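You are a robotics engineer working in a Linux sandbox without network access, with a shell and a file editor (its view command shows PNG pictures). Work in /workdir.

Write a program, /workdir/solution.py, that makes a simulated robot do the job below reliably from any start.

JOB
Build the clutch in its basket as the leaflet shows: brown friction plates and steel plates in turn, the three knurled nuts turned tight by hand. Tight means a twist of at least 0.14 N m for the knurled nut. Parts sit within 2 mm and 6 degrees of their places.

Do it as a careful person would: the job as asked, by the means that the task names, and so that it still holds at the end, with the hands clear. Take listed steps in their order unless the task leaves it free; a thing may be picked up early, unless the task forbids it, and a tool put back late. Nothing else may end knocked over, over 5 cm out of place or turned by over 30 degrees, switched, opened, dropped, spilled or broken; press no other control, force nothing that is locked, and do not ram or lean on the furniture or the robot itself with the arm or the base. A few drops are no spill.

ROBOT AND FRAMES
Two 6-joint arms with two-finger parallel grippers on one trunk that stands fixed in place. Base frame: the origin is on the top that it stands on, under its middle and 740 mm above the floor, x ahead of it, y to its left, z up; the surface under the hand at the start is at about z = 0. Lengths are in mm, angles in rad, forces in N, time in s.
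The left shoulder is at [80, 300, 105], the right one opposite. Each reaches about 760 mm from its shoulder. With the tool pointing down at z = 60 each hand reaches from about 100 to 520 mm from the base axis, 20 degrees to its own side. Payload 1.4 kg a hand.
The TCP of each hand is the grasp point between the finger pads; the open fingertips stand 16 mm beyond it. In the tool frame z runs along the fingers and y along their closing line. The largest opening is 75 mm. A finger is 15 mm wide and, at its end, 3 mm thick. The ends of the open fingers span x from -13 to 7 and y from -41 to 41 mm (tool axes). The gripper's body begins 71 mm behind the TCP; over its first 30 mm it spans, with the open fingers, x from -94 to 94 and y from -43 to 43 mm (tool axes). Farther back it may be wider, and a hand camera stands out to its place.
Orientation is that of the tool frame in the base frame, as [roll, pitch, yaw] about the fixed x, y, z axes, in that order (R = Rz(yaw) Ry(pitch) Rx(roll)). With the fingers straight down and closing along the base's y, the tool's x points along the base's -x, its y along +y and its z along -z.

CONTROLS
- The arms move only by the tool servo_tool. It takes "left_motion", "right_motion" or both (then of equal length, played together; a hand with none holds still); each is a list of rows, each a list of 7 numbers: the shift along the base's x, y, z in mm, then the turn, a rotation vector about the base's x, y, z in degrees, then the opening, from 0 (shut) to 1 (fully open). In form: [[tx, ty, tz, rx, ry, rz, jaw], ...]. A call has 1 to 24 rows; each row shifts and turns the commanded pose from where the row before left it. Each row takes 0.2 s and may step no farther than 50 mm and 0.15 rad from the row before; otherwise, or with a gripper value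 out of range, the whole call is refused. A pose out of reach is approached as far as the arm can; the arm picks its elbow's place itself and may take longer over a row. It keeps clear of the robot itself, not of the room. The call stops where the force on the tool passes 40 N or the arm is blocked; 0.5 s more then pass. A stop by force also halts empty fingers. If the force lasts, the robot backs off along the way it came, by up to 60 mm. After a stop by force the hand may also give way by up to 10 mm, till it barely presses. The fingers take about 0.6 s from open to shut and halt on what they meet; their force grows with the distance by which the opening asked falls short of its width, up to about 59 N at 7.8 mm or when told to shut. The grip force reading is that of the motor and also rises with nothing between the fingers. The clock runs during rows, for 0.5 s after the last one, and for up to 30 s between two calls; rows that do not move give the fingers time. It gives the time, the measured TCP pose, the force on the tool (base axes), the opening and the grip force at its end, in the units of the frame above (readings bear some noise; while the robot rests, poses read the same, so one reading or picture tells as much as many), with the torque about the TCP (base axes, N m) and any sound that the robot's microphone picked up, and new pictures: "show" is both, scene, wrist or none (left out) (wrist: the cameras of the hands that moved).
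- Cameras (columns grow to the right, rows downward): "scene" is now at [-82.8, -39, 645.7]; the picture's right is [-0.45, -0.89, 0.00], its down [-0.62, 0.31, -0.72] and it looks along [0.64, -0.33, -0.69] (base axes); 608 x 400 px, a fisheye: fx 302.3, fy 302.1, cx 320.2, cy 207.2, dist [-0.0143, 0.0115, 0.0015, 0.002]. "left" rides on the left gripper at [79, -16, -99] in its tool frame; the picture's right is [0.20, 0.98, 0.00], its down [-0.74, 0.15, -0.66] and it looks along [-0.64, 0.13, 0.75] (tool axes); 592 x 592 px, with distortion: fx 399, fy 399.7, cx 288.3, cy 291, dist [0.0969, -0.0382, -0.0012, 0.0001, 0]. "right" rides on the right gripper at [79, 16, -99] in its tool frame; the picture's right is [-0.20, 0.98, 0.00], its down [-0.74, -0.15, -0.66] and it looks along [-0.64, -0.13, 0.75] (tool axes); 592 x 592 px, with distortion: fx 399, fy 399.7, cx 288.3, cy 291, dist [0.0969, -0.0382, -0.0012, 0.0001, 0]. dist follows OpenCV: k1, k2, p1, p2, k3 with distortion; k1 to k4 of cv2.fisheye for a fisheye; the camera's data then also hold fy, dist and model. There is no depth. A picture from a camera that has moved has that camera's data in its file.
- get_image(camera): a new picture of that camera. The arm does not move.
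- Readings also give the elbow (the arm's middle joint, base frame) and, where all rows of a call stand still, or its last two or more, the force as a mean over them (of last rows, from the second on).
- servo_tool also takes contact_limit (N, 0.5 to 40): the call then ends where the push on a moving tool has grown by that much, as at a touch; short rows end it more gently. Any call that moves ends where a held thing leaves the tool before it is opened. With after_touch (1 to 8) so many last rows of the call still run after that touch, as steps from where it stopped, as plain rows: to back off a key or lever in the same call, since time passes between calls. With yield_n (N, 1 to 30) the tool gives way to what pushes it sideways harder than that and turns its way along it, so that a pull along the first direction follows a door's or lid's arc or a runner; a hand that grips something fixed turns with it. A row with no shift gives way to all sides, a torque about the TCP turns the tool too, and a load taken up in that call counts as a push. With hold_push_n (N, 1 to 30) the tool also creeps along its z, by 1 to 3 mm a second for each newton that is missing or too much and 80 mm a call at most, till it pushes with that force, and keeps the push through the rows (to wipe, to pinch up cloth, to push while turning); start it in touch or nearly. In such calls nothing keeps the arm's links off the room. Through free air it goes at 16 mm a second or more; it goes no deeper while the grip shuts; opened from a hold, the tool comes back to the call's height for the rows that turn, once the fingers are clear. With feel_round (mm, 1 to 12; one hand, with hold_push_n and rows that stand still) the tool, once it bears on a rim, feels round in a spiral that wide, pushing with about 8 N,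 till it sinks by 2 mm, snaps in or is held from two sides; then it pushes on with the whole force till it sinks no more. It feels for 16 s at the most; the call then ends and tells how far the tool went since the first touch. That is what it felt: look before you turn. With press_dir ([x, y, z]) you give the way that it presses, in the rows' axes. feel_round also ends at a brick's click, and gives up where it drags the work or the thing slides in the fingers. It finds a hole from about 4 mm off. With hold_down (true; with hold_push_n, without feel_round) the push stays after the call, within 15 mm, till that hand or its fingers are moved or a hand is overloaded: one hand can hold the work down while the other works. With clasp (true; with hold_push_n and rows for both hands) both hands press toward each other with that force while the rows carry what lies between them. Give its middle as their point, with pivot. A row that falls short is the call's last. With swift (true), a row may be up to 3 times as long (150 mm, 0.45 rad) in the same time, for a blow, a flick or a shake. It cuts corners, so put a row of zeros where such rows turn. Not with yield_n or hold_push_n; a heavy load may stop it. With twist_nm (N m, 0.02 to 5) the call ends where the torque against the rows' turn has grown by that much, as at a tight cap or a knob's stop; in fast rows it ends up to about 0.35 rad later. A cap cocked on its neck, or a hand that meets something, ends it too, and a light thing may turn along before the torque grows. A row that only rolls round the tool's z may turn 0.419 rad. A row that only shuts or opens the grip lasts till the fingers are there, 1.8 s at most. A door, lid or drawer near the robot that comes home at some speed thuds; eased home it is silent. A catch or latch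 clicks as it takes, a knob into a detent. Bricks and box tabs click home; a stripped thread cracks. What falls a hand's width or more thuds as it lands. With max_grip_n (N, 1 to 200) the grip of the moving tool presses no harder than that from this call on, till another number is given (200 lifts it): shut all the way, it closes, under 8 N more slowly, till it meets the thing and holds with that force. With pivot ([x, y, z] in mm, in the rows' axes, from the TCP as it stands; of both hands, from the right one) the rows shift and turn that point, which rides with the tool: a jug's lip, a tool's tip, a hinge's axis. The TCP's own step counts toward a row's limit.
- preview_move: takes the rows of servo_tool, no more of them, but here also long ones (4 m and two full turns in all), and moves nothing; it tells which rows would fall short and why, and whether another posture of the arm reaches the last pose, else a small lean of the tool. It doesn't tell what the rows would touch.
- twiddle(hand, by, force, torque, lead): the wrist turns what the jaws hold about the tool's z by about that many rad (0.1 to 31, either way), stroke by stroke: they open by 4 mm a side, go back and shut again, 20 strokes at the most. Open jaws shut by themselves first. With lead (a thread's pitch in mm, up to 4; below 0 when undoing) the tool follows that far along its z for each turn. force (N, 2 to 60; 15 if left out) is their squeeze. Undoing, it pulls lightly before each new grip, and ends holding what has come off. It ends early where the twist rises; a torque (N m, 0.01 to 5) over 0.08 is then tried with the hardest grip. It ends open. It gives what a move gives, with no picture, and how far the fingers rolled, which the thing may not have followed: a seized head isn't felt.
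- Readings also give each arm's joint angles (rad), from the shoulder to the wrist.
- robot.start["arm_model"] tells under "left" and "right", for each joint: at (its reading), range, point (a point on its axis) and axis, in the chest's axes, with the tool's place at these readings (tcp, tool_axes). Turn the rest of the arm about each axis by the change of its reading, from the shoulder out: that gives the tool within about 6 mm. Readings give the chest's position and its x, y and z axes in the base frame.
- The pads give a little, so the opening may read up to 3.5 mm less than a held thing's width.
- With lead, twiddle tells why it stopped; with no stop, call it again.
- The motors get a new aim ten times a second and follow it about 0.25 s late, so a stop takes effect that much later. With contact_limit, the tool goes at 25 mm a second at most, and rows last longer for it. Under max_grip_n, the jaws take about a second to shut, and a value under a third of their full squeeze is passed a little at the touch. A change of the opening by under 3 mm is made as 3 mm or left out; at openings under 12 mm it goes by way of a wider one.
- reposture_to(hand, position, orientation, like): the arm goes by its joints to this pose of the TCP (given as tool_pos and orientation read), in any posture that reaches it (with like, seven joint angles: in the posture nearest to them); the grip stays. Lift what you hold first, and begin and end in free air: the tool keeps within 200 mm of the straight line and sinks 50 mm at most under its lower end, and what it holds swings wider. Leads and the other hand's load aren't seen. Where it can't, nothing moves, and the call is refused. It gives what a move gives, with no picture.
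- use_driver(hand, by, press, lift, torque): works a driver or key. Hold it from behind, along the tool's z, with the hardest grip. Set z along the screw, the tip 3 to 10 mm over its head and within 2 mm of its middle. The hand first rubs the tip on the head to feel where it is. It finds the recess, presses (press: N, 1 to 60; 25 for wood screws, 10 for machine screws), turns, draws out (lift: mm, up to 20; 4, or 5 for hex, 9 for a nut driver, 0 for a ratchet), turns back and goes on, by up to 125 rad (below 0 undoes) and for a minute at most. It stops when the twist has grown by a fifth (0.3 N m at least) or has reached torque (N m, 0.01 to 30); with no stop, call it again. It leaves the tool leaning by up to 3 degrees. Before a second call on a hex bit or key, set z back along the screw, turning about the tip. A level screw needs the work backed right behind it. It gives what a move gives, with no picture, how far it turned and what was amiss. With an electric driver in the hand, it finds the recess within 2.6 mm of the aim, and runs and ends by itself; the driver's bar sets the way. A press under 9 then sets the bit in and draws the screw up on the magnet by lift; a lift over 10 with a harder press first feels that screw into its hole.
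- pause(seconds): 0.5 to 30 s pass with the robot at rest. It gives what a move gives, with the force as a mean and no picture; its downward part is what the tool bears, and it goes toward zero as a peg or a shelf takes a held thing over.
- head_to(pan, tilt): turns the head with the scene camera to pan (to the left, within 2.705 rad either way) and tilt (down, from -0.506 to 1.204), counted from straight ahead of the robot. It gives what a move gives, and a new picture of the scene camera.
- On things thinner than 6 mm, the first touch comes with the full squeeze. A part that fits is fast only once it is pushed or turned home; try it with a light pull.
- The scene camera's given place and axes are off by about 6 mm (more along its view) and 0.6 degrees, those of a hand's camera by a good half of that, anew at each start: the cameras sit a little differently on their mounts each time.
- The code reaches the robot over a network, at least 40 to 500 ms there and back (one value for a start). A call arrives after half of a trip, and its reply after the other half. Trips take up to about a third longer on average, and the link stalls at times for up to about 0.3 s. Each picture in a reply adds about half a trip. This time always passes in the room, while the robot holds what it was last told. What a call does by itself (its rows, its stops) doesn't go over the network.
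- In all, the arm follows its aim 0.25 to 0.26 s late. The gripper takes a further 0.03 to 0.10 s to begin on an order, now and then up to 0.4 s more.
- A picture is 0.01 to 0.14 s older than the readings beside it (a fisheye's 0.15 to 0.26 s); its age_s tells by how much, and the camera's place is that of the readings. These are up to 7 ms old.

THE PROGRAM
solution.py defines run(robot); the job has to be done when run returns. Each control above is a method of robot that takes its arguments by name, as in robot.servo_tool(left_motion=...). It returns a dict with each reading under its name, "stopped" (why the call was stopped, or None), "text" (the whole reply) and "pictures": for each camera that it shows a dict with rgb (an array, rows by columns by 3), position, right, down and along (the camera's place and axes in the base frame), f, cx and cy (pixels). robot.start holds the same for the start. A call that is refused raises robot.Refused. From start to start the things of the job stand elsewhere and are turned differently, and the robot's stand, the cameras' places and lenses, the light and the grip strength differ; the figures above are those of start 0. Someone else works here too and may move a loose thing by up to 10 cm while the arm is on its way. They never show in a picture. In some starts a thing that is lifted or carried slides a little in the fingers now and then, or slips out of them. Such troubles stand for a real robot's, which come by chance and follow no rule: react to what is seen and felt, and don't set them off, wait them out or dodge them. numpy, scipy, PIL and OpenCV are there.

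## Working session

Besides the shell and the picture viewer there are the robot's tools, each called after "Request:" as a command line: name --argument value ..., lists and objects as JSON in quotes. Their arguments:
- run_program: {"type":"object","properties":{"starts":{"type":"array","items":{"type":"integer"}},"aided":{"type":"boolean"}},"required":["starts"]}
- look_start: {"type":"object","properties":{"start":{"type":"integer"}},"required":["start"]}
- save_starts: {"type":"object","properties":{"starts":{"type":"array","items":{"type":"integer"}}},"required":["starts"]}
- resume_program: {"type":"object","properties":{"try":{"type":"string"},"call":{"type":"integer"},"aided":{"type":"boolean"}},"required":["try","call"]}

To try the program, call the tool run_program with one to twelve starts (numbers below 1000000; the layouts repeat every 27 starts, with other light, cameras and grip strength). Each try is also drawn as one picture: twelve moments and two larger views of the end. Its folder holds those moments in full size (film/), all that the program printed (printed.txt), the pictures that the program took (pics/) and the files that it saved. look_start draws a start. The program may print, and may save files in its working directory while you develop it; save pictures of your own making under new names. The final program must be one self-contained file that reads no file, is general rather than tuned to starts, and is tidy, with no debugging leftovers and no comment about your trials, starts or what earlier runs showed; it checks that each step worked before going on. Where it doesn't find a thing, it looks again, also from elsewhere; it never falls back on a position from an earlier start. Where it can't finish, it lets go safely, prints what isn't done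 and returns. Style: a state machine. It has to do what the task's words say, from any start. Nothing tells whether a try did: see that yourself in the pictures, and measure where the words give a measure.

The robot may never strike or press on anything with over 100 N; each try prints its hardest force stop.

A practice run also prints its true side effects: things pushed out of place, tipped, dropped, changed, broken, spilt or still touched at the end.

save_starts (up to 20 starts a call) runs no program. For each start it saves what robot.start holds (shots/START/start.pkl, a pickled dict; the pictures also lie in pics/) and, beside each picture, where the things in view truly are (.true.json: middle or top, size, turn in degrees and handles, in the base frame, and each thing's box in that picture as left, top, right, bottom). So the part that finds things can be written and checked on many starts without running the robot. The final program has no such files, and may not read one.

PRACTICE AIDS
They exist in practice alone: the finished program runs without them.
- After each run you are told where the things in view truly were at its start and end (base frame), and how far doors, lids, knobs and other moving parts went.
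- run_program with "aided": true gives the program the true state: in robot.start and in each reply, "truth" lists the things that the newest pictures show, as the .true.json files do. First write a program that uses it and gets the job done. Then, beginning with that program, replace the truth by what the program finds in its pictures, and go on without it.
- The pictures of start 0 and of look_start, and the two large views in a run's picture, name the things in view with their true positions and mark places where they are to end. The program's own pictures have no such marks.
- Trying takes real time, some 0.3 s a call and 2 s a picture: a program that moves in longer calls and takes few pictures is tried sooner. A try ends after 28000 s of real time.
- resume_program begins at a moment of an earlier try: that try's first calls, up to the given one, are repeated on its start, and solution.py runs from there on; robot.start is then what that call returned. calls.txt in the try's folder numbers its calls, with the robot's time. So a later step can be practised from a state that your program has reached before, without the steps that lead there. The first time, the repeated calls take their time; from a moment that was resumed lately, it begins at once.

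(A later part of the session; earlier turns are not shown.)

```bash
cd /workdir; cat src/a_geometry.py src/b_shapes.py src/c_vision.py
```

```text
"""Builds the clutch in its basket: plates, pressure plate, bearing, pin, springs, retainers and nuts.

Everything is reckoned in the frame of the work fixture: the origin on the table under the basket,
x toward the racks, z up. Edge models of the fixture and of the parts are fitted to the pictures;
the fits on the fixture also correct the arms' readings. A state machine finds each part, clears it,
takes it, lines it up over its place by sight, sets it and checks it.
"""
from contextlib import suppress
from dataclasses import dataclass, field
from itertools import combinations, islice, product

import cv2
import numpy as np
from numpy import cos, pi, radians, sin
from numpy.linalg import LinAlgError, inv, norm
from scipy.spatial import ConvexHull, QhullError, cKDTree

# ---------------------------------------------------------------- geometry

UP = np.array([0.0, 0.0, 1.0])
DOWN = np.diag([-1.0, 1.0, -1.0])


def unit(v):
    v = np.asarray(v, float)
    return v / (norm(v, axis=-1, keepdims=True) + 1e-12)


def rx(a):
    return np.array([[1, 0, 0], [0, cos(a), -sin(a)], [0, sin(a), cos(a)]])


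def ry(a):
    return np.array([[cos(a), 0, sin(a)], [0, 1, 0], [-sin(a), 0, cos(a)]])


def rz(a):
    return np.array([[cos(a), -sin(a), 0], [sin(a), cos(a), 0], [0, 0, 1]])


def rot(v):
    return cv2.Rodrigues(np.array(v, float))[0]


def rotvec(R):
    v = np.array([R[2, 1] - R[1, 2], R[0, 2] - R[2, 0], R[1, 0] - R[0, 1]]) / 2
    c = (np.trace(R) - 1) / 2
    if c < -0.99:
        return cv2.Rodrigues(np.array(R, float))[0].ravel()
    return v * np.arctan2(norm(v), c) / norm(v) if norm(v) > 1e-9 else v


def swing(a, b):
    """The shortest turn that takes direction a to direction b."""
    a, b = unit(a), unit(b)
    axis = np.cross(a, b)
    if norm(axis) < 1e-6 and a @ b < 0:
        return rot(pi * unit(np.cross(a, [0.6, 0.8, 0.01])))
    return rot(unit(axis) * np.arctan2(norm(axis), a @ b))


def pose(R=None, p=(0, 0, 0)):
    T = np.eye(4)
    T[:3, 3] = p
    if R is not None:
        T[:3, :3] = R
    return T


def apply(T, points):
    return np.asarray(points, float) @ T[:3, :3].T + T[:3, 3]


def nudge(T, d):
    """T shifted by d[:3] and turned about its own origin by d[3:]."""
    return pose(rot(d[3:]) @ T[:3, :3], T[:3, 3] + d[:3])


def gap(A, B):
    """The nudge that takes A to B."""
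    return np.r_[B[:3, 3] - A[:3, 3], rotvec(B[:3, :3] @ A[:3, :3].T)]


def lifted(T, height):
    return pose(None, height * UP) @ T


def tilt(T):
    """Degrees between a thing's axis and the vertical."""
    return np.degrees(np.arccos(np.clip(T[2, 2], -1, 1)))


def spread(xy, z, lean, yaw):
    """A pose's covariance from its standard deviations in mm and degrees."""
    return np.diag(np.r_[xy, xy, z, radians([lean, lean, yaw])] ** 2)


def box(xs, ys, zs):
    """Corners of a box; the first four go round its face at zs[0]."""
    round_about = ((0, 0), (1, 0), (1, 1), (0, 1))
    return np.array([(xs[i], ys[j], z) for z in zs for i, j in round_about], float)


def faces(corners):
    return np.unique(ConvexHull(corners).equations.round(3), axis=0)


# ---------------------------------------------------------------- models of the things

class Shape:
    """A solid of turned profiles and convex blocks, with points along the edges that show."""

    def __init__(self, step=1.5):
        self.step = step
        self.points, self.tangents = np.zeros((0, 3)), np.zeros((0, 3))
        self.cones, self.blocks, self.corners, self.skins = [], [], [], {}

    def edge(self, points, tangents):
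        self.points = np.vstack([self.points, points])
        self.tangents = np.vstack([self.tangents, tangents])
        return self

    def circle(self, r, z, at=(0, 0), arc=(0, 360)):
        first, last = radians(arc)
        n = max(4, int(max(r, 3) * (last - first) / self.step))
        a = first + (np.arange(n) + 0.5) * (last - first) / n
        return self.edge(np.c_[at[0] + r * cos(a), at[1] + r * sin(a), 0 * a + z], np.c_[-sin(a), cos(a), 0 * a])

    def line(self, a, b):
        a, b = np.array(a, float), np.array(b, float)
        n = max(1, int(norm(b - a) / self.step + 0.37))
        return self.edge(a + np.outer((np.arange(n) + 0.5) / n, b - a), np.tile(unit(b - a), (n, 1)))

    def lathe(self, profile, rims, at=(0, 0), sides=True):
        """A profile of (r, z) turned about the vertical; rims lists the profile's points that show as edges."""
        for k in rims:
            self.circle(*profile[k], at)
        self.cones += [(*at, *a, *b, sides) for a, b in zip(profile, profile[1:])]
        return self

    def block(self, corners, edges=(), turn=0):
        corners = np.array(corners, float) @ rz(radians(turn)).T
        self.corners.append(corners)
        self.blocks.append(faces(corners))
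        for path in edges:
            for a, b in zip(path, path[1:]):
                self.line(corners[a], corners[b])
        return self

    def outline(self, eye):
        """Edge points and tangents, with the flanks of the turned solids as they show from the eye."""
        points, tangents = [self.points], [self.tangents]
        for x, y, r0, z0, r1, z1, sides in self.cones:
            if not sides or z1 - z0 < 1.4:
                continue
            e = eye[:2] - (x, y)
            k = (r0 + (r1 - r0) * (eye[2] - z0) / (z1 - z0)) / (norm(e) + 1e-9)
            if abs(k) >= 1:
                continue
            n = max(1, int((z1 - z0) / self.step + 0.37))
            for a in np.arctan2(e[1], e[0]) + np.array([-1, 1]) * np.arccos(k):
                low, high = (np.array([x + r * cos(a), y + r * sin(a), z]) for r, z in ((r0 + .02, z0), (r1 + .02, z1)))
                points.append(low + np.outer((np.arange(n) + 0.5) / n, high - low))
                tangents.append(np.tile(unit(high - low), (n, 1)))
        return np.vstack(points), np.vstack(tangents)

    def hides(self, eye, P, grow=-0.15):
        """Which of the points P the solid hides from the eye."""
        length = norm(eye - P, axis=1)
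        D = (eye - P) / length[:, None]
        hidden = np.zeros(len(P), bool)
        with np.errstate(all='ignore'):
            for x, y, r0, z0, r1, z1, _ in self.cones:
                X, Y = P[:, 0] - x, P[:, 1] - y
                if abs(z1 - z0) < 1e-3:
                    t = (z0 - P[:, 2]) / D[:, 2]
                    r = np.hypot(X + t * D[:, 0], Y + t * D[:, 1])
                    hidden |= (t > 0.5) & (t < length) & (r > min(r0, r1)) & (r < max(r0, r1))
                    continue
                slope = (r1 - r0) / (z1 - z0)
                r, w = r0 + slope * (P[:, 2] - z0), slope * D[:, 2]
                a, b = D[:, 0] ** 2 + D[:, 1] ** 2 - w * w, X * D[:, 0] + Y * D[:, 1] - r * w
                root = np.sqrt(b * b - a * (X * X + Y * Y - r * r))
                for t in ((root - b) / a, (-root - b) / a):
                    z = P[:, 2] + t * D[:, 2]
                    hidden |= (t > 0.5) & (t < length) & (z > min(z0, z1)) & (z < max(z0, z1))
            for planes in self.blocks:
                d = planes[:, :3] @ D.T
                t = (grow - planes[:, :3] @ P.T - planes[:, 3:]) / np.where(np.abs(d) < 1e-9, 1e-9, d)
                hidden |= np.maximum(np.where(d < 0, t, 0).max(0), 0) < np.minimum(np.where(d < 0, 1e9, t).min(0), length)
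        return hidden

    def skin(self, step):
        """Points all over the surface, about a step apart."""
        if step not in self.skins:
            points = []
            for x, y, r0, z0, r1, z1, _ in self.cones:
                for t in np.linspace(0, 1, int(np.hypot(r1 - r0, z1 - z0) / step) + 2):
                    r = r0 + t * (r1 - r0)
                    a = np.linspace(0, 2 * pi, int(2 * pi * r / step) + 6, endpoint=False)
                    points.append(np.c_[x + r * cos(a), y + r * sin(a), 0 * a + z0 + t * (z1 - z0)])
            for corners in self.corners:
                for a, b, c in corners[ConvexHull(corners).simplices]:
                    n = int(max(norm(a - b), norm(b - c), norm(c - a)) / step) + 2
                    s, t = (g.ravel() for g in np.meshgrid(*[np.linspace(0, 1, n)] * 2))
                    points.append((a + np.outer(s, b - a) + np.outer(t, c - a))[s + t < 1.0001])
            points = np.vstack(points)
            self.skins[step] = points[np.unique((points / (0.6 * step)).round(), axis=0, return_index=True)[1]]
        return self.skins[step]

    def size(self):
        """Centre and radius of a ball round the solid."""
        if 'ball' not in self.skins:
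            points = self.skin(8)
            centre = (points.min(0) + points.max(0)) / 2
            self.skins['ball'] = centre, norm(points - centre, axis=1).max() + 2
        return self.skins['ball']


POSTS = [rz(k * 2 * pi / 3) @ [26.45, 0, 0] for k in range(3)]
HUB_TOP, STUD_TOP, STACK_FLOOR = 57.45, 102.0, 36.5
PITCH = 1.0                     # of the studs' thread


def base_shape():
    s = Shape().block(box((-67.85, 67.85), (-67.85, 67.85), (7, 0)), [(0, 1, 2, 3, 0)])
    for at in product((-60.4, 60.4), repeat=2):
        s.circle(4.2, 7.3, at)
    return s


def basket_shape():
    s = Shape().lathe([(63.5, 7), (63.5, 19), (58, 19), (58, 24), (0, 24)], (), sides=False)
    s.lathe([(51, 35.5), (51, STACK_FLOOR), (34.1, STACK_FLOOR), (34.1, 54.5), (32, HUB_TOP), (0, HUB_TOP)],
            (1, 3, 4), sides=False)
    levels = ((52.5, 8.93, 24), (57.55, 8.93, 24), (52.5, 8.93, 57.8), (57.55, 8.93, 57.8),
              (55.15, 14.65, 62), (57.55, 14.65, 62))
    for k, side in product(range(6), (1, -1)):
        corners = []
        for r, half_slot, z in levels:
            a = pi / 6 - np.arcsin(half_slot / r)
            corners += [(r, 0, z), (r * cos(a), side * r * sin(a), z)]
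        s.block(corners, [(1, 5, 9, 11, 7, 3), (4, 5, 7), (8, 9), (10, 11)], 60 * k)
    spline = [(r, y, z) for z in (STACK_FLOOR, 53.75) for r in (33.1, 37.8) for y in (-4.5, 4.5)]
    spline += [(r, y, HUB_TOP) for r in (33.5, 31.5) for y in (-0.6, 0.6)]
    for k in range(12):
        s.block(spline, [(2, 6, 8), (3, 7, 9), (6, 7), (2, 3)], 15 + 30 * k)
    for post in POSTS:
        s.lathe([(5, HUB_TOP), (5, 86.5), (3, 88.5), (3, 101.3), (2.3, STUD_TOP), (0, STUD_TOP)], (0, 1, 4), post[:2])
    return s


def stand_shape():
    s = Shape(2).lathe([(24, 0), (24, 3), (0, 3)], (1,)).circle(3, 3.2)
    for k in range(3):
        s.block(box((20, 55), (-3, 3), (12, 0)), [(0, 1, 2, 3, 0), (1, 5), (2, 6)], 120 * k)
    return s


def rack_shape():
    s = Shape(3).block(box((-22, 22), (-150, 150), (12, 0)), [(0, 1, 2, 3, 0)])
    for at in product((-16, 16), (-144, 144)):
        s.circle(2.7, 12.2, at)
    return s


def friction_shape():
    s = Shape().lathe([(51, -1.5), (51, 1.5), (38.5, 1.5), (38.5, -1.5), (51, -1.5)], ())
    s.circle(50.3, 1.5).circle(39, 1.5)
    for k in range(6):
        s.block(box((50.4, 57.5), (-7.75, 7.75), (1.5, -1.5)), [(0, 1, 2, 3)], 30 + 60 * k)
    for k in range(24):
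        R = rz(radians(15 * k + 0.9))
        s.line(R @ [39, 0, 1.5], R @ [50.3, 0, 1.5])
    return s


def steel_shape():
    s = Shape().lathe([(51, -1), (51, 1), (38.5, 1), (38.5, -1), (51, -1)], (0, 1))
    tooth = [(r, y, z) for z in (1, -1) for r, y in ((38.3, 3.65), (35, 3.25), (35, -3.25), (38.3, -3.65))]
    for k in range(12):
        s.circle(38.5, 1, arc=(30 * k + 5.4, 30 * k + 24.6)).block(tooth, [(0, 1, 2, 3)], 30 * k)
    return s


def pressure_shape():
    s = Shape().lathe([(0, -10), (51, -10), (51, -4), (15.7, -4), (15.7, 10), (14.3, 10), (13.3, 9), (13.3, 5), (0, 5)],
                      (1, 2, 3, 4, 5))
    for post in POSTS:
        s.circle(5.55, -4, post[:2])
    return s


def finger_shape(width):
    sections = ((16, -5, 7, 0, 2.8), (-10.5, -27.6, 6.6, 0.7, 7.7), (-35, -50.1, 6.9, 2.4, 17.6), (-71, -94, 7, 0, 18))
    s = Shape(1)
    for side in (1, -1):
        rings = [box((x0, x1), side * (width / 2 + np.array([y0, y1])), (z,)) for z, x0, x1, y0, y1 in sections]
        for k, edges in enumerate(([(4, 0, 1, 2, 6)], [(0, 4), (2, 6)], [])):
            s.block(np.vstack(rings[k:k + 2]), edges)
    return s


def turned(profile, rims):
    return Shape(0.8).lathe(profile, rims)


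@dataclass(eq=False)
class Kind:
    """A kind of part. Its origin is its middle, its z the axis that points up once it is built in."""
    name: str
    count: int
    shape: Shape
    radius: float
    half: float                 # half of its height
    colour: str
    bites: tuple                # how far below its top the fingertips reach, best first
    waist: tuple = None         # radius and middle height of the band that the fingers hold
    fold: int = 0               # degrees after which it looks the same again; 0 if it is round
    either_way: bool = True     # the same when upside down


FRICTION = Kind('friction plate', 4, friction_shape(), 51, 1.5, 'brown', (5.5, 2.6), fold=60)
STEEL = Kind('steel plate', 3, steel_shape(), 51, 1, 'metal', (5, 1.7), fold=30)
PRESSURE = Kind('pressure plate', 1, pressure_shape(), 51, 10, 'metal', (10, 7), (15.7, 4), 120, False)
BEARING = Kind('release bearing', 1, turned(
    [(4.9, -5), (12.3, -5), (13, -4.4), (13, 4.4), (12.9, 5), (10.6, 5), (7.3, 5), (4.9, 5), (4.9, -5)], (0, 1, 4, 5, 6, 7))
    .circle(10.6, -5).circle(7.3, -5), 13, 5, 'metal', (5.5, 7.5, 3.8), (13, 0))
PIN = Kind('lifter pin', 1, turned(
    [(0, -10.25), (4.55, -10.25), (4.55, -1.25), (7.5, -1.25), (7.5, 9.2), (6, 10.25), (0, 10.25)], (1, 3, 5)),
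    7.5, 10.25, 'grey', (9, 6), (7.5, 4), either_way=False)
SPRING = Kind('spring', 3, turned(
    [(5.7, -14), (8.25, -14), (8.1, -13), (8.1, 13), (8.4, 14), (5.7, 14), (5.7, -14)], (0, 1, 4, 5)),
    8.5, 14, 'red', (11, 7), (8.5, 5))
RETAINER = Kind('spring retainer', 3, turned(
    [(4.05, -2), (9.3, -2), (9.8, -1.6), (9.8, 1.6), (9.95, 2), (4.05, 2), (3.3, 0.8), (3.3, -0.8), (4.05, -2)], (0, 1, 4, 5)),
    10, 2, 'grey', (6.5, 3.6), (10, 0))
NUT = Kind('knurled nut', 3, turned(
    [(4.1, -7), (5.6, -7), (5.6, -3.9), (9.4, -3.9), (9.85, -3.3), (9.85, 6.4), (9.6, 7), (3, 7), (3, -5.9), (4.1, -7)],
    (1, 3, 6, 7, 8)), 10, 7, 'yellow', (9.5, 6), (10, 2), either_way=False)
PLATES = (FRICTION, STEEL, PRESSURE)
SMALL = (BEARING, PIN, SPRING, RETAINER, NUT)

BASE, BASKET, STAND, RACK = base_shape(), basket_shape(), stand_shape(), rack_shape()
STANDS = list(product((-110, 30), (-305, -165, 165, 305)))
FIXED = ([(BASE, pose())] + [(STAND, pose(None, (x, y, 0))) for x, y in STANDS]
         + [(RACK, pose(None, (135, y, 0))) for y in (-240, 240)])
POCKETS = {NUT: [(135, -y, 10) for y in (115, 165, 215)], RETAINER: [(135, y, 20) for y in (115, 165, 215)]}

# The bench that the fixture is screwed to, and what stands on it.
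BENCH = np.array([(-360, -700), (420, 700)])
WALL = Shape().block(box((415, 440), (-760, 760), (0, 500)))
BINS = Shape().block(box((226, 405), (-625, -398), (0, 78)))
LEAFLET = Shape(5).block([(x, y, z) for x, z in ((0, 0), (134, 265), (193, 0)) for y in (-210, 210)], [(0, 1, 3, 2, 0)])
POLE = Shape().lathe([(52, 0), (52, 12), (32, 12), (32, 620), (0, 620)], ())
ARM_PLATE = Shape().block(box((-38, 38), (-104, 104), (0, 5)))
ARM_FOOT = Shape().lathe([(45, 0), (45, 110), (0, 110)], ())
ARM_COLUMN = Shape().lathe([(45, 0), (45, 70), (68, 140), (68, 420), (0, 420)], ())


@dataclass(eq=False)
class Part:
    kind: Kind
    T: np.ndarray
    sure: float = 0.0           # pixels to a millimetre in the best picture that its model has fitted
    view: np.ndarray = None     # the camera's pose in the last picture that showed it
    score: float = 0.0          # how well its model fitted there
    built: bool = False
    tries: int = 0              # how often something has gone wrong with it
    balked: bool = False        # it would not go into its place as it was held
    moves: int = 0              # how often it has been put down
    barred: list = field(default_factory=list)   # tool poses that have failed on it

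    @property
    def p(self):
        return self.T[:3, 3]


# ---------------------------------------------------------------- pictures and edge fits

@dataclass
class Fit:
    T: np.ndarray
    score: float = 0.0          # how much of the outline lies on edges of the picture
    count: int = 0              # edge points in sight
    info: np.ndarray = None     # what the picture tells of the pose (an inverse covariance)


class View:
    """A picture, its lens, its camera's pose T, and the known solids that may stand in front of things."""

    def __init__(self, picture):
        self.rgb = np.ascontiguousarray(picture['rgb'])
        u, _, vt = np.linalg.svd(np.array([picture['right'], picture['down'], picture['along']], float).T)
        self.given = self.T = pose(u @ vt, picture['position'])
        self.focal = np.array([picture['f'], picture.get('fy', picture['f'])])
        self.centre = np.array([picture['cx'], picture['cy']])
        self.dist = np.array(picture['dist'], float)
        self.fisheye = picture['model'] == 'fisheye'
        self.soft = cv2.GaussianBlur(22 * np.sqrt(self.rgb.astype(np.float32) + 12), (0, 0), 0.7)
        self.solids, self.cache = [], {}

    @property
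    def eye(self):
        return self.T[:3, 3]

    def project(self, P):
        X, k = (np.asarray(P, float) - self.eye) @ self.T[:3, :3], self.dist
        if self.fisheye:
            r = np.hypot(X[..., 0], X[..., 1]) + 1e-9
            t = np.arctan2(r, X[..., 2])
            scale = t * np.polyval([k[3], k[2], k[1], k[0], 1], t * t) / r
            return X[..., :2] * scale[..., None] * self.focal + self.centre
        z = np.maximum(X[..., 2], 1e-3)
        x, y = X[..., 0] / z, X[..., 1] / z
        r2 = np.minimum(x * x + y * y, 1.6)
        g = 1 + r2 * (k[0] + r2 * (k[1] + r2 * k[4]))
        return np.stack([x * g + 2 * k[2] * x * y + k[3] * (r2 + 2 * x * x),
                         y * g + 2 * k[3] * x * y + k[2] * (r2 + 2 * y * y)], -1) * self.focal + self.centre

    def rays(self, uv):
        uv = np.asarray(uv, float)
        lens = np.array([[self.focal[0], 0, self.centre[0]], [0, self.focal[1], self.centre[1]], [0, 0, 1]])
        undistort = cv2.fisheye.undistortPoints if self.fisheye else cv2.undistortPoints
        flat = undistort(uv.reshape(-1, 1, 2), lens, self.dist).reshape(uv.shape)
        return unit(np.concatenate([flat, np.ones(flat.shape[:-1] + (1,))], -1)) @ self.T[:3, :3].T

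    def ground(self, uv, z):
        """Where the pixels' rays meet the height z."""
        d = self.rays(uv)
        return self.eye + d * ((z - self.eye[2]) / np.minimum(d[..., 2], -1e-3))[..., None]

    def scale(self, p):
        """Pixels to a millimetre at p."""
        return self.focal[0] / norm(p - self.eye)

    def framed(self, uv, border=3):
        return np.all((uv > border) & (uv < np.array(self.rgb.shape[1::-1]) - 1 - border), axis=-1)

    def behind(self, shape, T, P, grow=0.5):
        """Which points a solid hides."""
        centre, radius = shape.size()
        back = inv(T)
        eye, Q = apply(back, self.eye), apply(back, P)
        rays = unit(Q - eye)
        hidden = (centre - eye) @ (centre - eye) - (rays @ (centre - eye)) ** 2 < (radius + grow) ** 2
        if hidden.any():
            hidden[hidden] = shape.hides(eye, Q[hidden], grow)
        return hidden

    def shows(self, P, but=None):
        """Which points are in the picture, with no known solid (but those of one owner) in front of them."""
        seen = self.framed(self.project(P))
        if not seen.any():
            return seen
        middle = P[seen].mean(0)
        line, width = middle - self.eye, norm(P[seen] - middle, axis=1).max()
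        for owner, shape, T in self.solids:
            centre, radius = shape.size()
            offset = apply(T, centre) - self.eye
            apart = norm(offset - line * np.clip(offset @ line / (line @ line), 0, 1))
            if owner is not but and apart < radius + width:
                seen[seen] = ~self.behind(shape, T, P[seen])
        return seen

    def edges(self, shape, T, but=None):
        """The shape's edge points that are in sight, and their tangents, in its own frame."""
        eye = apply(inv(T), self.eye)
        P, D = shape.outline(eye)
        keep = norm(np.cross(unit(P - eye), D), axis=1) > 0.3
        keep[keep] = ~shape.hides(eye, P[keep])
        keep[keep] = self.shows(apply(T, P[keep]), but)
        return P[keep], D[keep]

    def trace(self, P, D):
        """Pixels and picture normals of edge points."""
        uv = self.project(P)
        return uv, unit(self.project(P + 0.2 * D) - uv)[:, ::-1] * [1, -1]

    def steps(self, uv, normal, reach):
        """The strongest changes of colour along each normal: their offsets and weights."""
        s = np.arange(-reach - 0.5, reach + 0.6, 0.5)
        line, along = uv[:, None] + s[:, None] * normal[:, None], 1.2 * normal[:, None, ::-1] * [1, -1]
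        a, b, c = (sample(self.soft, line + k * along) for k in (-1, 0, 1))
        mean = (a + b + c) / 3
        g = np.maximum(norm(mean[:, 2:] - mean[:, :-2], axis=-1) - norm(c - a, axis=-1)[:, 1:-1] / 2.4, 0)
        left, mid, right = g[:, :-2], g[:, 1:-1], g[:, 2:]
        peak = np.where((mid > left) & (mid >= right) & (mid > 3), mid, 0)
        at = s[2:-2] + 0.25 * (left - right) / np.minimum(left - 2 * mid + right, -1e-6) * (peak > 0)
        best = np.argsort(-peak, 1)[:, :4]
        peak = np.take_along_axis(peak, best, 1)
        return np.take_along_axis(at, best, 1), peak / (peak + 12)

    def fit(self, shape, T, cov, prior=None, sigmas=(4, 2.5, 1.5, 1, 0.7), but=None):
        """Draws the shape from T onto the picture's edges; cov is how far it may be from the prior pose."""
        prior, stiffness = T if prior is None else prior, inv(cov)
        for k, sigma in enumerate(sigmas):
            if k % 2 == 0:
                P, D = self.edges(shape, T, but)
            if len(P) < 8:
                return Fit(T)
            X = apply(T, P)
            uv, normal = self.trace(X, D @ T[:3, :3].T)
            at, strength = self.steps(uv, normal, int(2.5 * sigma + 2))
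            G = np.stack([((self.project(X + 0.01 * e) - uv) * normal).sum(1) * 100 for e in np.eye(3)], 1)
            J, off, d = np.c_[G, np.cross(X - T[:3, 3], G)], gap(prior, T), np.zeros(6)
            for _ in range(8):
                pull = strength * np.exp(-0.5 * ((at - (J @ d)[:, None]) / sigma) ** 2)
                total = pull.sum(1)
                found = total / (total + 0.25)
                weight = found / (2 * sigma ** 2)
                info = J.T @ (J * weight[:, None])
                d = np.linalg.solve(info + stiffness,
                                    J.T @ (weight * (pull * at).sum(1) / (total + 1e-9)) - stiffness @ off)
            T = nudge(T, d)
        return Fit(T, found.mean(), len(P), info)

    def ranged(self, T, prior, cov):
        """A small thing's size tells its distance poorly: slides its pose along the line of sight toward a prior place."""
        ray = unit(T[:3, 3] - self.eye)
        pull = ray @ inv(cov[:3, :3])
        return pose(None, ray * (pull @ (prior - T[:3, 3])) / (pull @ ray + 1 / 16)) @ T

    def grain(self):
        """The edges' directions as doubled angles, weighted by how clear the edges are."""
        if 'grain' not in self.cache:
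            gx, gy = cv2.Sobel(self.soft, -1, 1, 0) / 8, cv2.Sobel(self.soft, -1, 0, 1) / 8
            xx, yy, xy = (gx * gx).sum(2), (gy * gy).sum(2), (gx * gy).sum(2)
            m = np.sqrt(xx + yy) + 1e-6
            weight = (m > 2) / ((m + 8) * m)
            self.cache['grain'] = cv2.GaussianBlur(np.dstack([(xx - yy) * weight, 2 * xy * weight]), (0, 0), 1.5)
        return self.cache['grain']

    def slide(self, shape, T, reach, but=None, level=False):
        """Slides the shape across the picture, by up to reach pixels, to where its outline matches best.

        It swings about the eye, or with level it keeps its height and its turn.
        """
        P, D = self.edges(shape, T, but)
        if len(P) < 8:
            return Fit(T)
        uv, n = self.trace(apply(T, P), D @ T[:3, :3].T)
        pixel = uv.round().astype(int)
        (x0, y0), (x1, y1) = pixel.min(0), pixel.max(0) + 1
        template = np.zeros((y1 - y0, x1 - x0, 2), np.float32)
        np.add.at(template, (pixel[:, 1] - y0, pixel[:, 0] - x0),
                  np.c_[n[:, 0] ** 2 - n[:, 1] ** 2, 2 * n[:, 0] * n[:, 1]])
        padded = cv2.copyMakeBorder(self.grain(), *[reach] * 4, cv2.BORDER_CONSTANT)
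        match = cv2.matchTemplate(padded[y0:y1 + 2 * reach, x0:x1 + 2 * reach], template, cv2.TM_CCORR) / len(P)
        _, score, _, place = cv2.minMaxLoc(match)
        if level:
            return Fit(pose(T[:3, :3], self.ground(self.project(T[:3, 3]) + place - reach, T[2, 3])), score, len(P))
        turn = swing(*self.rays([uv.mean(0), uv.mean(0) + place - reach]))
        return Fit(pose(turn, self.eye - turn @ self.eye) @ T, score, len(P))

    def search(self, shape, guesses, cov, reach, but=None, level=False):
        """The best fit from several guesses."""
        slid = sorted((self.slide(shape, T, reach, but, level) for T in guesses), key=lambda f: -f.score)
        return max((self.fit(shape, f.T, cov, but=but) for f in slid[:4]), key=lambda f: f.score)


def sample(image, uv):
    uv = np.asarray(uv, np.float32)
    grid = uv if uv.ndim == 3 else uv[None]
    values = cv2.remap(image, grid[..., 0], grid[..., 1], cv2.INTER_LINEAR, borderMode=cv2.BORDER_REPLICATE)
    return values if uv.ndim == 3 else values[0]


class Fixture:
    """The basket with its base, the stands and the racks, fitted as one. The basket can turn on its base."""

    def __init__(self):
        self.basket = pose()

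    @property
    def members(self):
        return [(BASKET, self.basket)] + FIXED

    def outline(self, eye):
        points, tangents = [], []
        for shape, T in self.members:
            own_eye = apply(inv(T), eye)
            P, D = shape.outline(own_eye)
            keep = ~shape.hides(own_eye, P)
            points.append(apply(T, P[keep]))
            tangents.append(D[keep] @ T[:3, :3].T)
        return np.vstack(points), np.vstack(tangents)

    def hides(self, eye, P):
        return (norm(P[:, :2], axis=1) > 66) & BASKET.hides(eye, P)
```

```bash
cd /workdir; cat src/d_arm.py; sed -n 1,250p src/e_plan.py
```

```text
# ---------------------------------------------------------------- the arms

# The joints' ranges, less a nearly straight elbow, which the arm follows poorly, and a turn toward the trunk.
LOWEST = np.array([-2.583, -1.536, 0.52, -1.536, 0.035, -2.059])
HIGHEST = np.array([1.9, 2.059, 3.054, 1.536, 3.107, 2.059])
OPEN = 75.0
ROWS = 24

# An arm's errors: its stand (6), its joints' zeros (6), their sag (3), its hand (6), and what changes from place to place (6).
ERROR_SIZES = np.r_[12, 12, 8, radians([0.7, 0.7, 1.2]), radians([2.5] * 6), radians([0.5] * 3),
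                    2, 2, 2, radians([0.6] * 3), 0.8, 0.8, 0.8, radians([0.25] * 3)]
LOCAL = slice(21, 27)


class Arm:
    """One arm: its kinematics, what has been learnt of their errors, and its moves."""

    def __init__(self, robot, hand):
        self.robot, self.hand, self.sign = robot, hand, 1 if hand == 'right' else -1
        self.foot = np.array([60.0, -300 * self.sign, 105])
        self.stand = pose()         # the robot's base frame in the fixture's frame
        self.errors, self.cov = np.zeros(27), np.diag(ERROR_SIZES ** 2)
        self.mount = None           # the camera in the tool frame
        self.calibrated = False
        self.jaw = OPEN
        self.q = self.cut_short = None
        self.refused = []           # postures that the robot has stopped short of
        self.read(robot.start)
        self.aim = self.reading     # where the commands so far would bring the tool, as it is read

    # -- the arm as it is read

    def chain(self, q):
        """The places of shoulder, elbow and both wrist joints, and the tool's pose, in the base frame."""
        R = rz(self.sign * q[0])
        joints = [self.foot + R @ [20, 0, 0]]
        for angle, link in zip(q[1:4], ([0, 0, 264], [-60, 0, 245], [0, 0, 74])):
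            R = R @ ry(angle)
            joints.append(joints[-1] + R @ link)
        R = R @ rx(self.sign * (q[4] - pi / 2)) @ rz(self.sign * q[5])
        return np.array(joints), pose(R, joints[-1] + R @ [44, 0, 166.3])

    def angles(self, T):
        """Joint angles for a tool pose in the base frame; beyond reach the elbow comes out straight."""
        R = T[:3, :3]
        wrist = T[:3, 3] - R @ [44, 0, 166.3] - self.foot
        azimuth = np.arctan2(wrist[1], wrist[0])
        local = rz(-azimuth) @ R
        lean, pitch = -np.arcsin(np.clip(local[1, 2], -1, 1)), np.arctan2(local[0, 2], local[2, 2]) % (2 * pi)
        rest = rx(-lean) @ ry(-pitch) @ local
        u, v = np.hypot(*wrist[:2]) - 20 - 74 * sin(pitch), wrist[2] - 74 * cos(pitch)
        forearm = np.hypot(60, 245)
        bend = np.arccos(np.clip((u * u + v * v - 264 ** 2 - forearm ** 2) / (2 * 264 * forearm), -1, 1))
        shoulder = np.arctan2(u, v) - np.arctan2(forearm * sin(bend), 264 + forearm * cos(bend))
        elbow = bend + np.arctan2(60, 245)
        return np.array([self.sign * azimuth, shoulder, elbow, pitch - shoulder - elbow,
                         pi / 2 + self.sign * lean, self.sign * np.arctan2(rest[1, 0], rest[0, 0])])

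    def read(self, reply):
        roll, pitch, yaw = reply[self.hand + '_orientation']
        reading = pose(rz(yaw) @ ry(pitch) @ rx(roll), reply[self.hand + '_tool_pos'])
        if self.q is not None:
            self.forget(norm(gap(self.reading, reading) * [1, 1, 1, 150, 150, 150]))
        self.reading, self.q = reading, self.angles(reading)
        self.width, self.force = reply[self.hand + '_width'], np.array(reply[self.hand + '_ft_force'])
        self.twist = -reading[:3, 2] @ reply[self.hand + '_moment']
        return reply

    # -- the arm as it truly stands

    @staticmethod
    def bent(q, errors):
        """How far the joints truly stand from their readings."""
        hand, forearm, upper_arm = 150 * sin(q[1:4].sum()), 250 * sin(q[1] + q[2] - 0.24), 264 * sin(q[1])
        levers = np.array([upper_arm + forearm + hand, forearm + hand, hand]) / 400
        return errors[6:12] + np.r_[0, errors[12:15] * levers, 0, 0]

    def ends(self, errors):
        return nudge(self.stand, errors[:6]), nudge(pose(), errors[15:21] + errors[LOCAL])

    def tool(self, q=None, errors=None):
        """The tool's true pose at the readings q."""
        q, errors = self.q if q is None else q, self.errors if errors is None else errors
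        stand, hand = self.ends(errors)
        return stand @ self.chain(q + self.bent(q, errors))[1] @ hand

    def joints(self, q):
        return apply(self.ends(self.errors)[0], self.chain(q + self.bent(q, self.errors))[0])

    def base(self):
        return apply(self.ends(self.errors)[0], self.foot)

    def solve(self, T, margin=0.04):
        """The readings at which the tool truly has the pose T, or None."""
        stand, hand = self.ends(self.errors)
        true = self.angles(inv(stand) @ T @ inv(hand))
        q = true - self.bent(true - self.bent(true, self.errors), self.errors)
        within = np.all(q > LOWEST + margin) and np.all(q < HIGHEST - margin) and true[2] > 0.27
        return q if within else None

    def facing(self, p, pitch=0, roll=0):
        """A tool pose at p, leaning away from the arm's base by pitch degrees."""
        out = np.asarray(p, float) - self.base()
        return pose(rz(np.arctan2(out[1], out[0])) @ ry(-radians(pitch)) @ rz(radians(roll)) @ DOWN, p)

    def forget(self, travel):
        """What was learnt for one place fades as the arm moves on."""
        fade = np.ones(27)
        fade[LOCAL] = np.exp(-0.03 - travel / 120) if travel > 0.3 else 1
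        self.errors = self.errors * fade
        self.cov = self.cov * np.outer(fade, fade) + np.diag((1 - fade ** 2) * ERROR_SIZES ** 2)

    def sensitivity(self):
        """How each error moves the fixture as the hand's camera sees it."""
        back = inv(self.tool())
        return np.array([gap(pose(), self.tool(errors=self.errors + 1e-4 * e) @ back) for e in np.eye(27)]).T / -1e-4

    def learn(self, J, fit):
        """Takes in where a picture shows the fixture."""
        S, gain, info = J @ self.cov @ J.T, self.cov @ J.T, 0.05 * fit.info
        self.errors = self.errors + gain @ np.linalg.solve(S, gap(pose(), fit.T))
        self.cov = self.cov - gain @ info @ inv(S @ info + np.eye(6)) @ gain.T
        self.cov = (self.cov + self.cov.T) / 2

    # -- moves

    def play(self, path, trust=0.35, **options):
        """Runs through the joint readings in path, a row for each; with no path it stands still for a row.

        The joints trail their command. A share (trust) of what they then lack is taken as lasting, and is
        made up for in the next move.
        """
        poses = [self.chain(q)[1] for q in path] or [self.aim]
        while True:
            part, poses = poses[:ROWS], poses[ROWS:]
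            steps = [gap(a, b) for a, b in zip([self.aim] + part, part)]
            rows = [[*map(float, np.r_[d[:3], np.degrees(d[3:])]), self.jaw / OPEN] for d in steps]
            reply = self.read(self.robot.servo_tool(**{self.hand + '_motion': rows}, **options))
            self.cut_short = reply['stopped'] or next((str(reply[k]) for k in reply if 'out of reach' in k), None)
            self.aim = self.reading if self.cut_short else part[-1]
            if self.cut_short or not poses:
                self.aim = nudge(self.aim, trust * gap(self.aim, self.reading))
                return reply

    def between(self, a, b, step, turn=0.138):
        """Joint readings from a to b, so that the tool steps no farther than step (mm) and turn (rad)."""
        poses = [self.chain(a + t * (b - a))[1] for t in np.linspace(0, 1, 9)]
        steps = np.array([gap(A, B) for A, B in zip(poses, poses[1:])])
        n = int(max(8 * norm(steps[:, :3], axis=1).max() / step, 8 * norm(steps[:, 3:], axis=1).max() / turn,
                    250 * abs(b[2] - a[2]) / step)) + 1
        return [a + (b - a) * (k + 1) / n for k in range(n)]

    def follow(self, route, step=42, **options):
        """Goes through the joint readings of a route."""
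        legs = zip([self.angles(self.aim)] + route, route)
        return self.play([q for a, b in legs for q in self.between(a, b, step)], **options)

    def glide(self, *goals, step=12, **options):
        """Goes in straight lines through true poses."""
        start, route = self.tool(self.angles(self.aim)), []
        for goal in goals:
            d = gap(start, goal)
            n = int(max(norm(d[:3]) / step, norm(d[3:]) / 0.12)) + 1
            route += [self.solve(nudge(start, d * (k + 1) / n), -0.01) for k in range(n)]
            start = goal
        if route[-1] is None:
            raise Trouble('the %s arm cannot reach that far' % self.hand)
        return self.follow([q for q in route if q is not None], **options)

    def settle(self, goal, sideways, upward, tries=3):
        """Works off what the soft joints leave between the tool and its goal."""
        for _ in range(tries):
            d = gap(goal, self.tool())
            if norm(d[:2]) < sideways and abs(d[2]) < upward and norm(d[3:]) < radians(1):
                break
            self.aim = nudge(self.aim, 0.5 * gap(self.aim, self.reading))
            self.glide(goal)

    def grip(self, width, **options):
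        self.jaw = float(np.clip(width, 0, OPEN))
        return self.play([], 0, **options)


class Trouble(Exception):
    """A step did not work."""


class NoWay(Trouble):
    """There is no free way to a posture."""


# ---------------------------------------------------------------- room to move

FINGER = finger_shape(0)
BODY = box((-94, 10), (-45, 45), (-71, -180))
CAMERA = np.array([79.0, 0, -99])
FLIP = pose(rx(pi))
SPANS = np.linspace(0, 1, 10)[:, None]
HOVER = 45.0
SIGHT = 440.0                   # how far a hand's camera makes out the parts


def camera_body(sign):
    axes = np.array([[-0.2 * sign, 0.98, 0], [-0.74, -0.15 * sign, -0.66], [-0.64, -0.13 * sign, 0.75]])
    return np.vstack([box((-20, 20), (-18, 22), (0, -24)) @ axes + CAMERA + [0, 16 * sign, 0],
                      box((8, 12), (-20, 20), (-90, -150))])


HAND_CORNERS = {sign: [BODY, camera_body(sign)] for sign in (1, -1)}
HAND_FACES = {sign: [faces(c) for c in corners] for sign, corners in HAND_CORNERS.items()}


def outside(hulls, P):
    """How far each point lies outside the nearest of some convex hulls."""
    return np.min([(planes[:, :3] @ P.T + planes[:, 3:]).max(0) for planes in hulls], axis=0)


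def finger_room(P, narrow, wide):
    """How far each point (tool frame) is from the fingers as they go from one opening to another."""
    y = np.abs(P[:, 1]) - narrow / 2
    y = np.where(y < 1.4, y, np.maximum(y - (wide - narrow) / 2, 1.4))
    return outside(FINGER.blocks[:3], np.c_[P[:, 0], y, P[:, 2]])


def meets_itself(arm, q):
    """Whether the arm is at the end of a joint's range, or its hand too near its own foot, upper arm or trunk."""
    joints, T = arm.chain(q)
    if np.any(q < LOWEST - 0.01) or np.any(q > HIGHEST + 0.01) or (joints[3] - arm.foot) @ rz(arm.sign * q[0])[:, 0] < 75:
        return True
    if any(apart(q, refused) < 35 for refused in arm.refused):
        return True
    if norm(joints[3, :2]) < 240:
        trunk = np.outer(joints[3, 2] - 150 + 200 * SPANS, UP)
        if norm(joints[3, :2]) < 115 or outside(HAND_FACES[arm.sign], apply(inv(T), trunk)).min() < 80:
            return True
    if norm((T[:3, 3] - arm.foot)[:2]) > 250:
        return False
    foot, upper_arm = (apply(inv(T), P) for P in (arm.foot - SPANS * 105 * UP, joints[0] + SPANS * (joints[1] - joints[0])))
    body, camera = ([planes] for planes in HAND_FACES[arm.sign])
    gaps = (outside(body, np.vstack([foot, upper_arm])).min() - 65, outside(camera, foot).min() - 46,
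            outside(camera, upper_arm).min() - 42, finger_room(foot, 60, 60).min() - 76)
    return min(gaps) < 0


class Space:
    """Points on all that an arm must keep clear of; they lie close together round the place of work."""

    def __init__(self, solids, work=None):
        clouds = []
        for shape, T in solids:
            centre, radius = shape.size()
            step, pad = (15, 7) if radius > 170 else (7, 1.5)
            P = apply(T, shape.skin(step))
            if work is not None and radius <= 170 and norm(apply(T, centre) - work) < radius + 70:
                fine = apply(T, shape.skin(2))
                fine = fine[(norm(fine - work, axis=1) < 70) & (fine[:, 2] > work[2] - 20)]
                clouds.append(np.c_[fine, np.zeros(len(fine))])
                P = P[norm(P - work, axis=1) > 66]
            clouds.append(np.c_[P, np.full(len(P), pad)])
        cloud = np.vstack(clouds)
        self.points, self.pads = cloud[cloud[:, 2] > 0.5, :3], cloud[cloud[:, 2] > 0.5, 3]
        self.tree = cKDTree(self.points)
        self.tall = cKDTree(self.points[self.points[:, 2] > 60])

    def near(self, T, centre, radius):
        found = self.tree.query_ball_point(apply(T, centre), radius)
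        return apply(inv(T), self.points[found]), self.pads[found]

    def room(self, arm, q, narrow, wide):
        return -50.0 if meets_itself(arm, q) else self.clearance(arm, q, narrow, wide)

    def clearance(self, arm, q, narrow, wide, load=None):
        """How near the arm comes to anything at the readings q, with its fingers between two openings."""
        T, joints = arm.tool(q), arm.joints(q)
        links = [a + SPANS * (b - a) for a, b in zip(joints, joints[1:])]
        rooms = [apply(T, np.vstack(HAND_CORNERS[arm.sign]))[:, 2].min() - 1,
                 apply(T, box((-5, 7), (-wide / 2 - 2.8, wide / 2 + 2.8), (16,)))[:, 2].min() + 2.5,
                 self.tall.query(np.vstack(links), distance_upper_bound=120)[0].min() - 50]
        P, pads = self.near(T, [-20, 0, -20], 105)
        if len(P):
            rooms.append((finger_room(P, narrow, wide) - pads).min())
        P, pads = self.near(T, [0, 0, -120], 150)
        if len(P):
            rooms.append((outside(HAND_FACES[arm.sign], P) - pads).min() - 3)
        if load is not None:
            kind, held = load
            P, pads = self.near(T @ held, [0, 0, 0], kind.radius + 50)
            rooms.append((T @ held)[2, 3] - kind.half - kind.radius * sin(radians(tilt(T @ held))))
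            rooms.append(norm((T @ held)[:3, 3] - arm.base()) - kind.radius - 55)
            if len(P):
                reach = kind.radius + (6.5 if kind is FRICTION else 0)
                rooms.append((np.maximum(norm(P[:, :2], axis=1) - reach, np.abs(P[:, 2]) - kind.half) - pads).min())
        return min(rooms)

    def clear(self, arm, q, p):
        """Whether the hand's camera has a free line of sight to p."""
        eye = (arm.tool(q) @ arm.mount)[:3, 3]
        line = eye + np.outer(np.linspace(0, 1 - 70 / norm(p - eye), 25), p - eye)
        return self.tree.query(line)[0].min() > 14

    def route(self, arm, goal, load=None):
        """Joint readings that lead from where the arm is to the goal, clear of everything."""
        def room(q):
            return self.clearance(arm, q, *sorted((arm.width, arm.width if load else arm.jaw)), load)

        def free(a, b):
            """Near its ends a route may be as cramped as they are."""
            for q in arm.between(a, b, 20):
                need = min([margin] + [spare - 1.5 + 0.12 * apart(q, end) for end, spare in ends])
                if room(q) < need or (meets_itself(arm, q) and min(apart(q, start), apart(q, goal)) > 50):
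                    return False
            return True

        start = arm.q
        ends = [(start, room(start)), (goal, room(goal))]
        ways = [[]] + [[raised(arm, start, h), raised(arm, goal, h)] for h in (30, 60, 100, 150)]
        ways += [[raised(arm, start, h), folded(start[0]), folded(goal[0]), raised(arm, goal, k)]
                 for h, k in product((60, 0), repeat=2)]
        for margin in (22, 9):
            for way in ways:
                if all(free(a, b) for a, b in zip([start] + way, way + [goal])):
                    return way + [goal]
            way = explore(start, goal, free)
            if way:
                return way
        raise NoWay('the %s arm finds no free way' % arm.hand)


def apart(a, b):
    """About how many millimetres lie between two postures."""
    return norm((a - b) * [400, 400, 300, 200, 200, 80], axis=-1)


def explore(start, goal, free):
    """Grows trees of free moves, of all joints or of a few, from both ends till they meet.

    Gives the postures after the start, or None.
    """
    rng, trees = np.random.default_rng(1), ([[start]], [[goal]])
    for k in range(700):
        turn = rng.uniform(min(start[0], goal[0]) - 0.5, max(start[0], goal[0]) + 0.5)
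        aim = folded(turn) + rng.normal(size=6) * [0, 0.45, 0.45, 0.25, 0.15, 0.9] + rng.uniform() * np.array([0, 0.7, -0.4, -0.3, 0, 0])
        tree, other = trees[k % 2], trees[1 - k % 2]
        way = min(tree, key=lambda w: apart(w[-1], aim))
        aim = np.where(rng.uniform(size=6) < rng.choice([0, 0.6]), way[-1] + 1e-6, aim)
        q = way[-1] + (aim - way[-1]) * min(1, rng.uniform(40, 200) / apart(aim, way[-1]))
        if not free(way[-1], q):
            continue
        tree.append(way + [q])
        back = min(other, key=lambda w: apart(w[-1], q))
        if free(q, back[-1]):
            way, short = (tree[-1] + back[::-1])[::-1 if k % 2 else 1], []
            while len(way) > 1:
                way = way[next((n for n in range(len(way) - 1, 1, -1) if free(way[0], way[n])), 1):]
                short.append(way[0])
            return short
    return None


def folded(turn):
    """Joint readings with the hand drawn in, high over the table."""
    return np.array([turn, -0.55, 1.85, 1.42, pi / 2, 0.0])


def raised(arm, q, height):
    """Joint readings with the fingertips that much higher. Near full stretch the elbow keeps its bend, and the tool leans."""
    tool = arm.tool(q)
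    straight = arm.solve(lifted(tool, height)) if q[2] > 0.85 else None
    if straight is not None:
        return straight
    tip = apply(tool, 14 * UP) - arm.base()
    lean = height / max(norm(tip[:2]) - 20, 150)
    return q + [0, -lean, 0, min(-lean * (tip[2] + height / 2) / 250, HIGHEST[3] - q[3]), 0, 0]


def viewpoints(arm, space, p, distances, rolls, margin):
    """Joint readings at which the hand's camera sees p in front of the fingers; the near and steep ones first."""
    sight = arm.mount[:3, :3] @ unit([0, -0.33, 1])
    options = []
    for pitch, roll, distance in product(range(-36, 61, 12), rolls, distances):
        R = arm.facing(p, pitch, roll)[:3, :3]
        cost = abs(pitch + 10) + abs(roll) / 5 + distance / 2 + 150 * max((R @ sight)[2] + 0.7, 0)
        options.append((cost, pose(R, p - R @ (arm.mount[:3, 3] + distance * sight))))
    for _, tool in sorted(options, key=lambda o: o[0]):
        q = arm.solve(tool, 0.08)
        if q is not None and space.room(arm, q, OPEN, OPEN) > margin and space.clear(arm, q, p):
            yield q


def covered(arm, q, P):
    """Which points the hand's camera would see well at the readings q."""
    X = apply(inv(arm.tool(q) @ arm.mount), P)
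    u, v = (X[:, :2] / np.maximum(X[:, 2:], 1)).T
    beside_fingers = (np.abs(u) < 0.6) & (v > -0.6) & (v < -0.12)
    return (norm(X, axis=1) < SIGHT - 60) & (beside_fingers | ((np.abs(u) < 0.24) & (np.abs(v) < 0.25)))


def outlooks(arm, space, cells, variant):
    """Joint readings that have stretches of the given cells in view; each variant views them in another way."""
    distance, rolls = ((290, (0, 45, -45, 100, -100)), (240, (50, -50, 105, -105)), (260, (-75, 75, 20)))[variant % 3]
    cells = cells[norm((cells - arm.base())[:, :2], axis=1) < 780]
    places = cells[np.unique(cells[:, :2] // 70, axis=0, return_index=True)[1]]
    return [q for p in places for q in islice(viewpoints(arm, space, p, [distance], rolls, 25), 1)]


# ---------------------------------------------------------------- grips

@dataclass(eq=False)
class Grip:
    held: np.ndarray            # the part's pose in the tool frame
    width: float                # the opening on the part
    loose: float                # the opening that just frees it
    cost: float = 0.0
    sink: float = 0.5           # how much deeper the tool is sent; for a shallow bite, onto what bears the part

    @property
    def slant(self):
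        """Degrees between the tool and the part's axis."""
        return 180 - tilt(self.held)

    @property
    def squeeze(self):
        return OPEN if self.loose < self.width else 0.0


def grips(kind):
    """The ways to hold a kind of part: round its waist, or a ring from inside or by its wall."""
    if kind.waist:
        turns = range(0, kind.fold, 10) if kind.fold else [0]
        spots = [(a, 0, 2 * kind.waist[0], 2 * kind.waist[0] + 9, 0) for a in turns]
    elif kind is FRICTION:
        spots = [(a, 0, 69, 61, 0) for a in range(0, 60, 10)] + [(0, y, 19, 28, 2) for y in (-48, 48)]
    else:
        spots = [(0, y, 16, 25, 0) for y in (-43, 43)]
    widest = 50 if kind in PLATES else 90 if kind.either_way else 175
    slants = [s for a in [0, 8, 15, 22, 30, 36, 41, 45, 49, 53, 60, 75, 90, 105, 120, 135, 150, 165] if a <= widest
              for s in {a, -a}]
    found = []
    for slant, (rank, bite), (turn, y, width, loose, cost) in product(slants, enumerate(kind.bites), spots):
        if kind is FRICTION:
```

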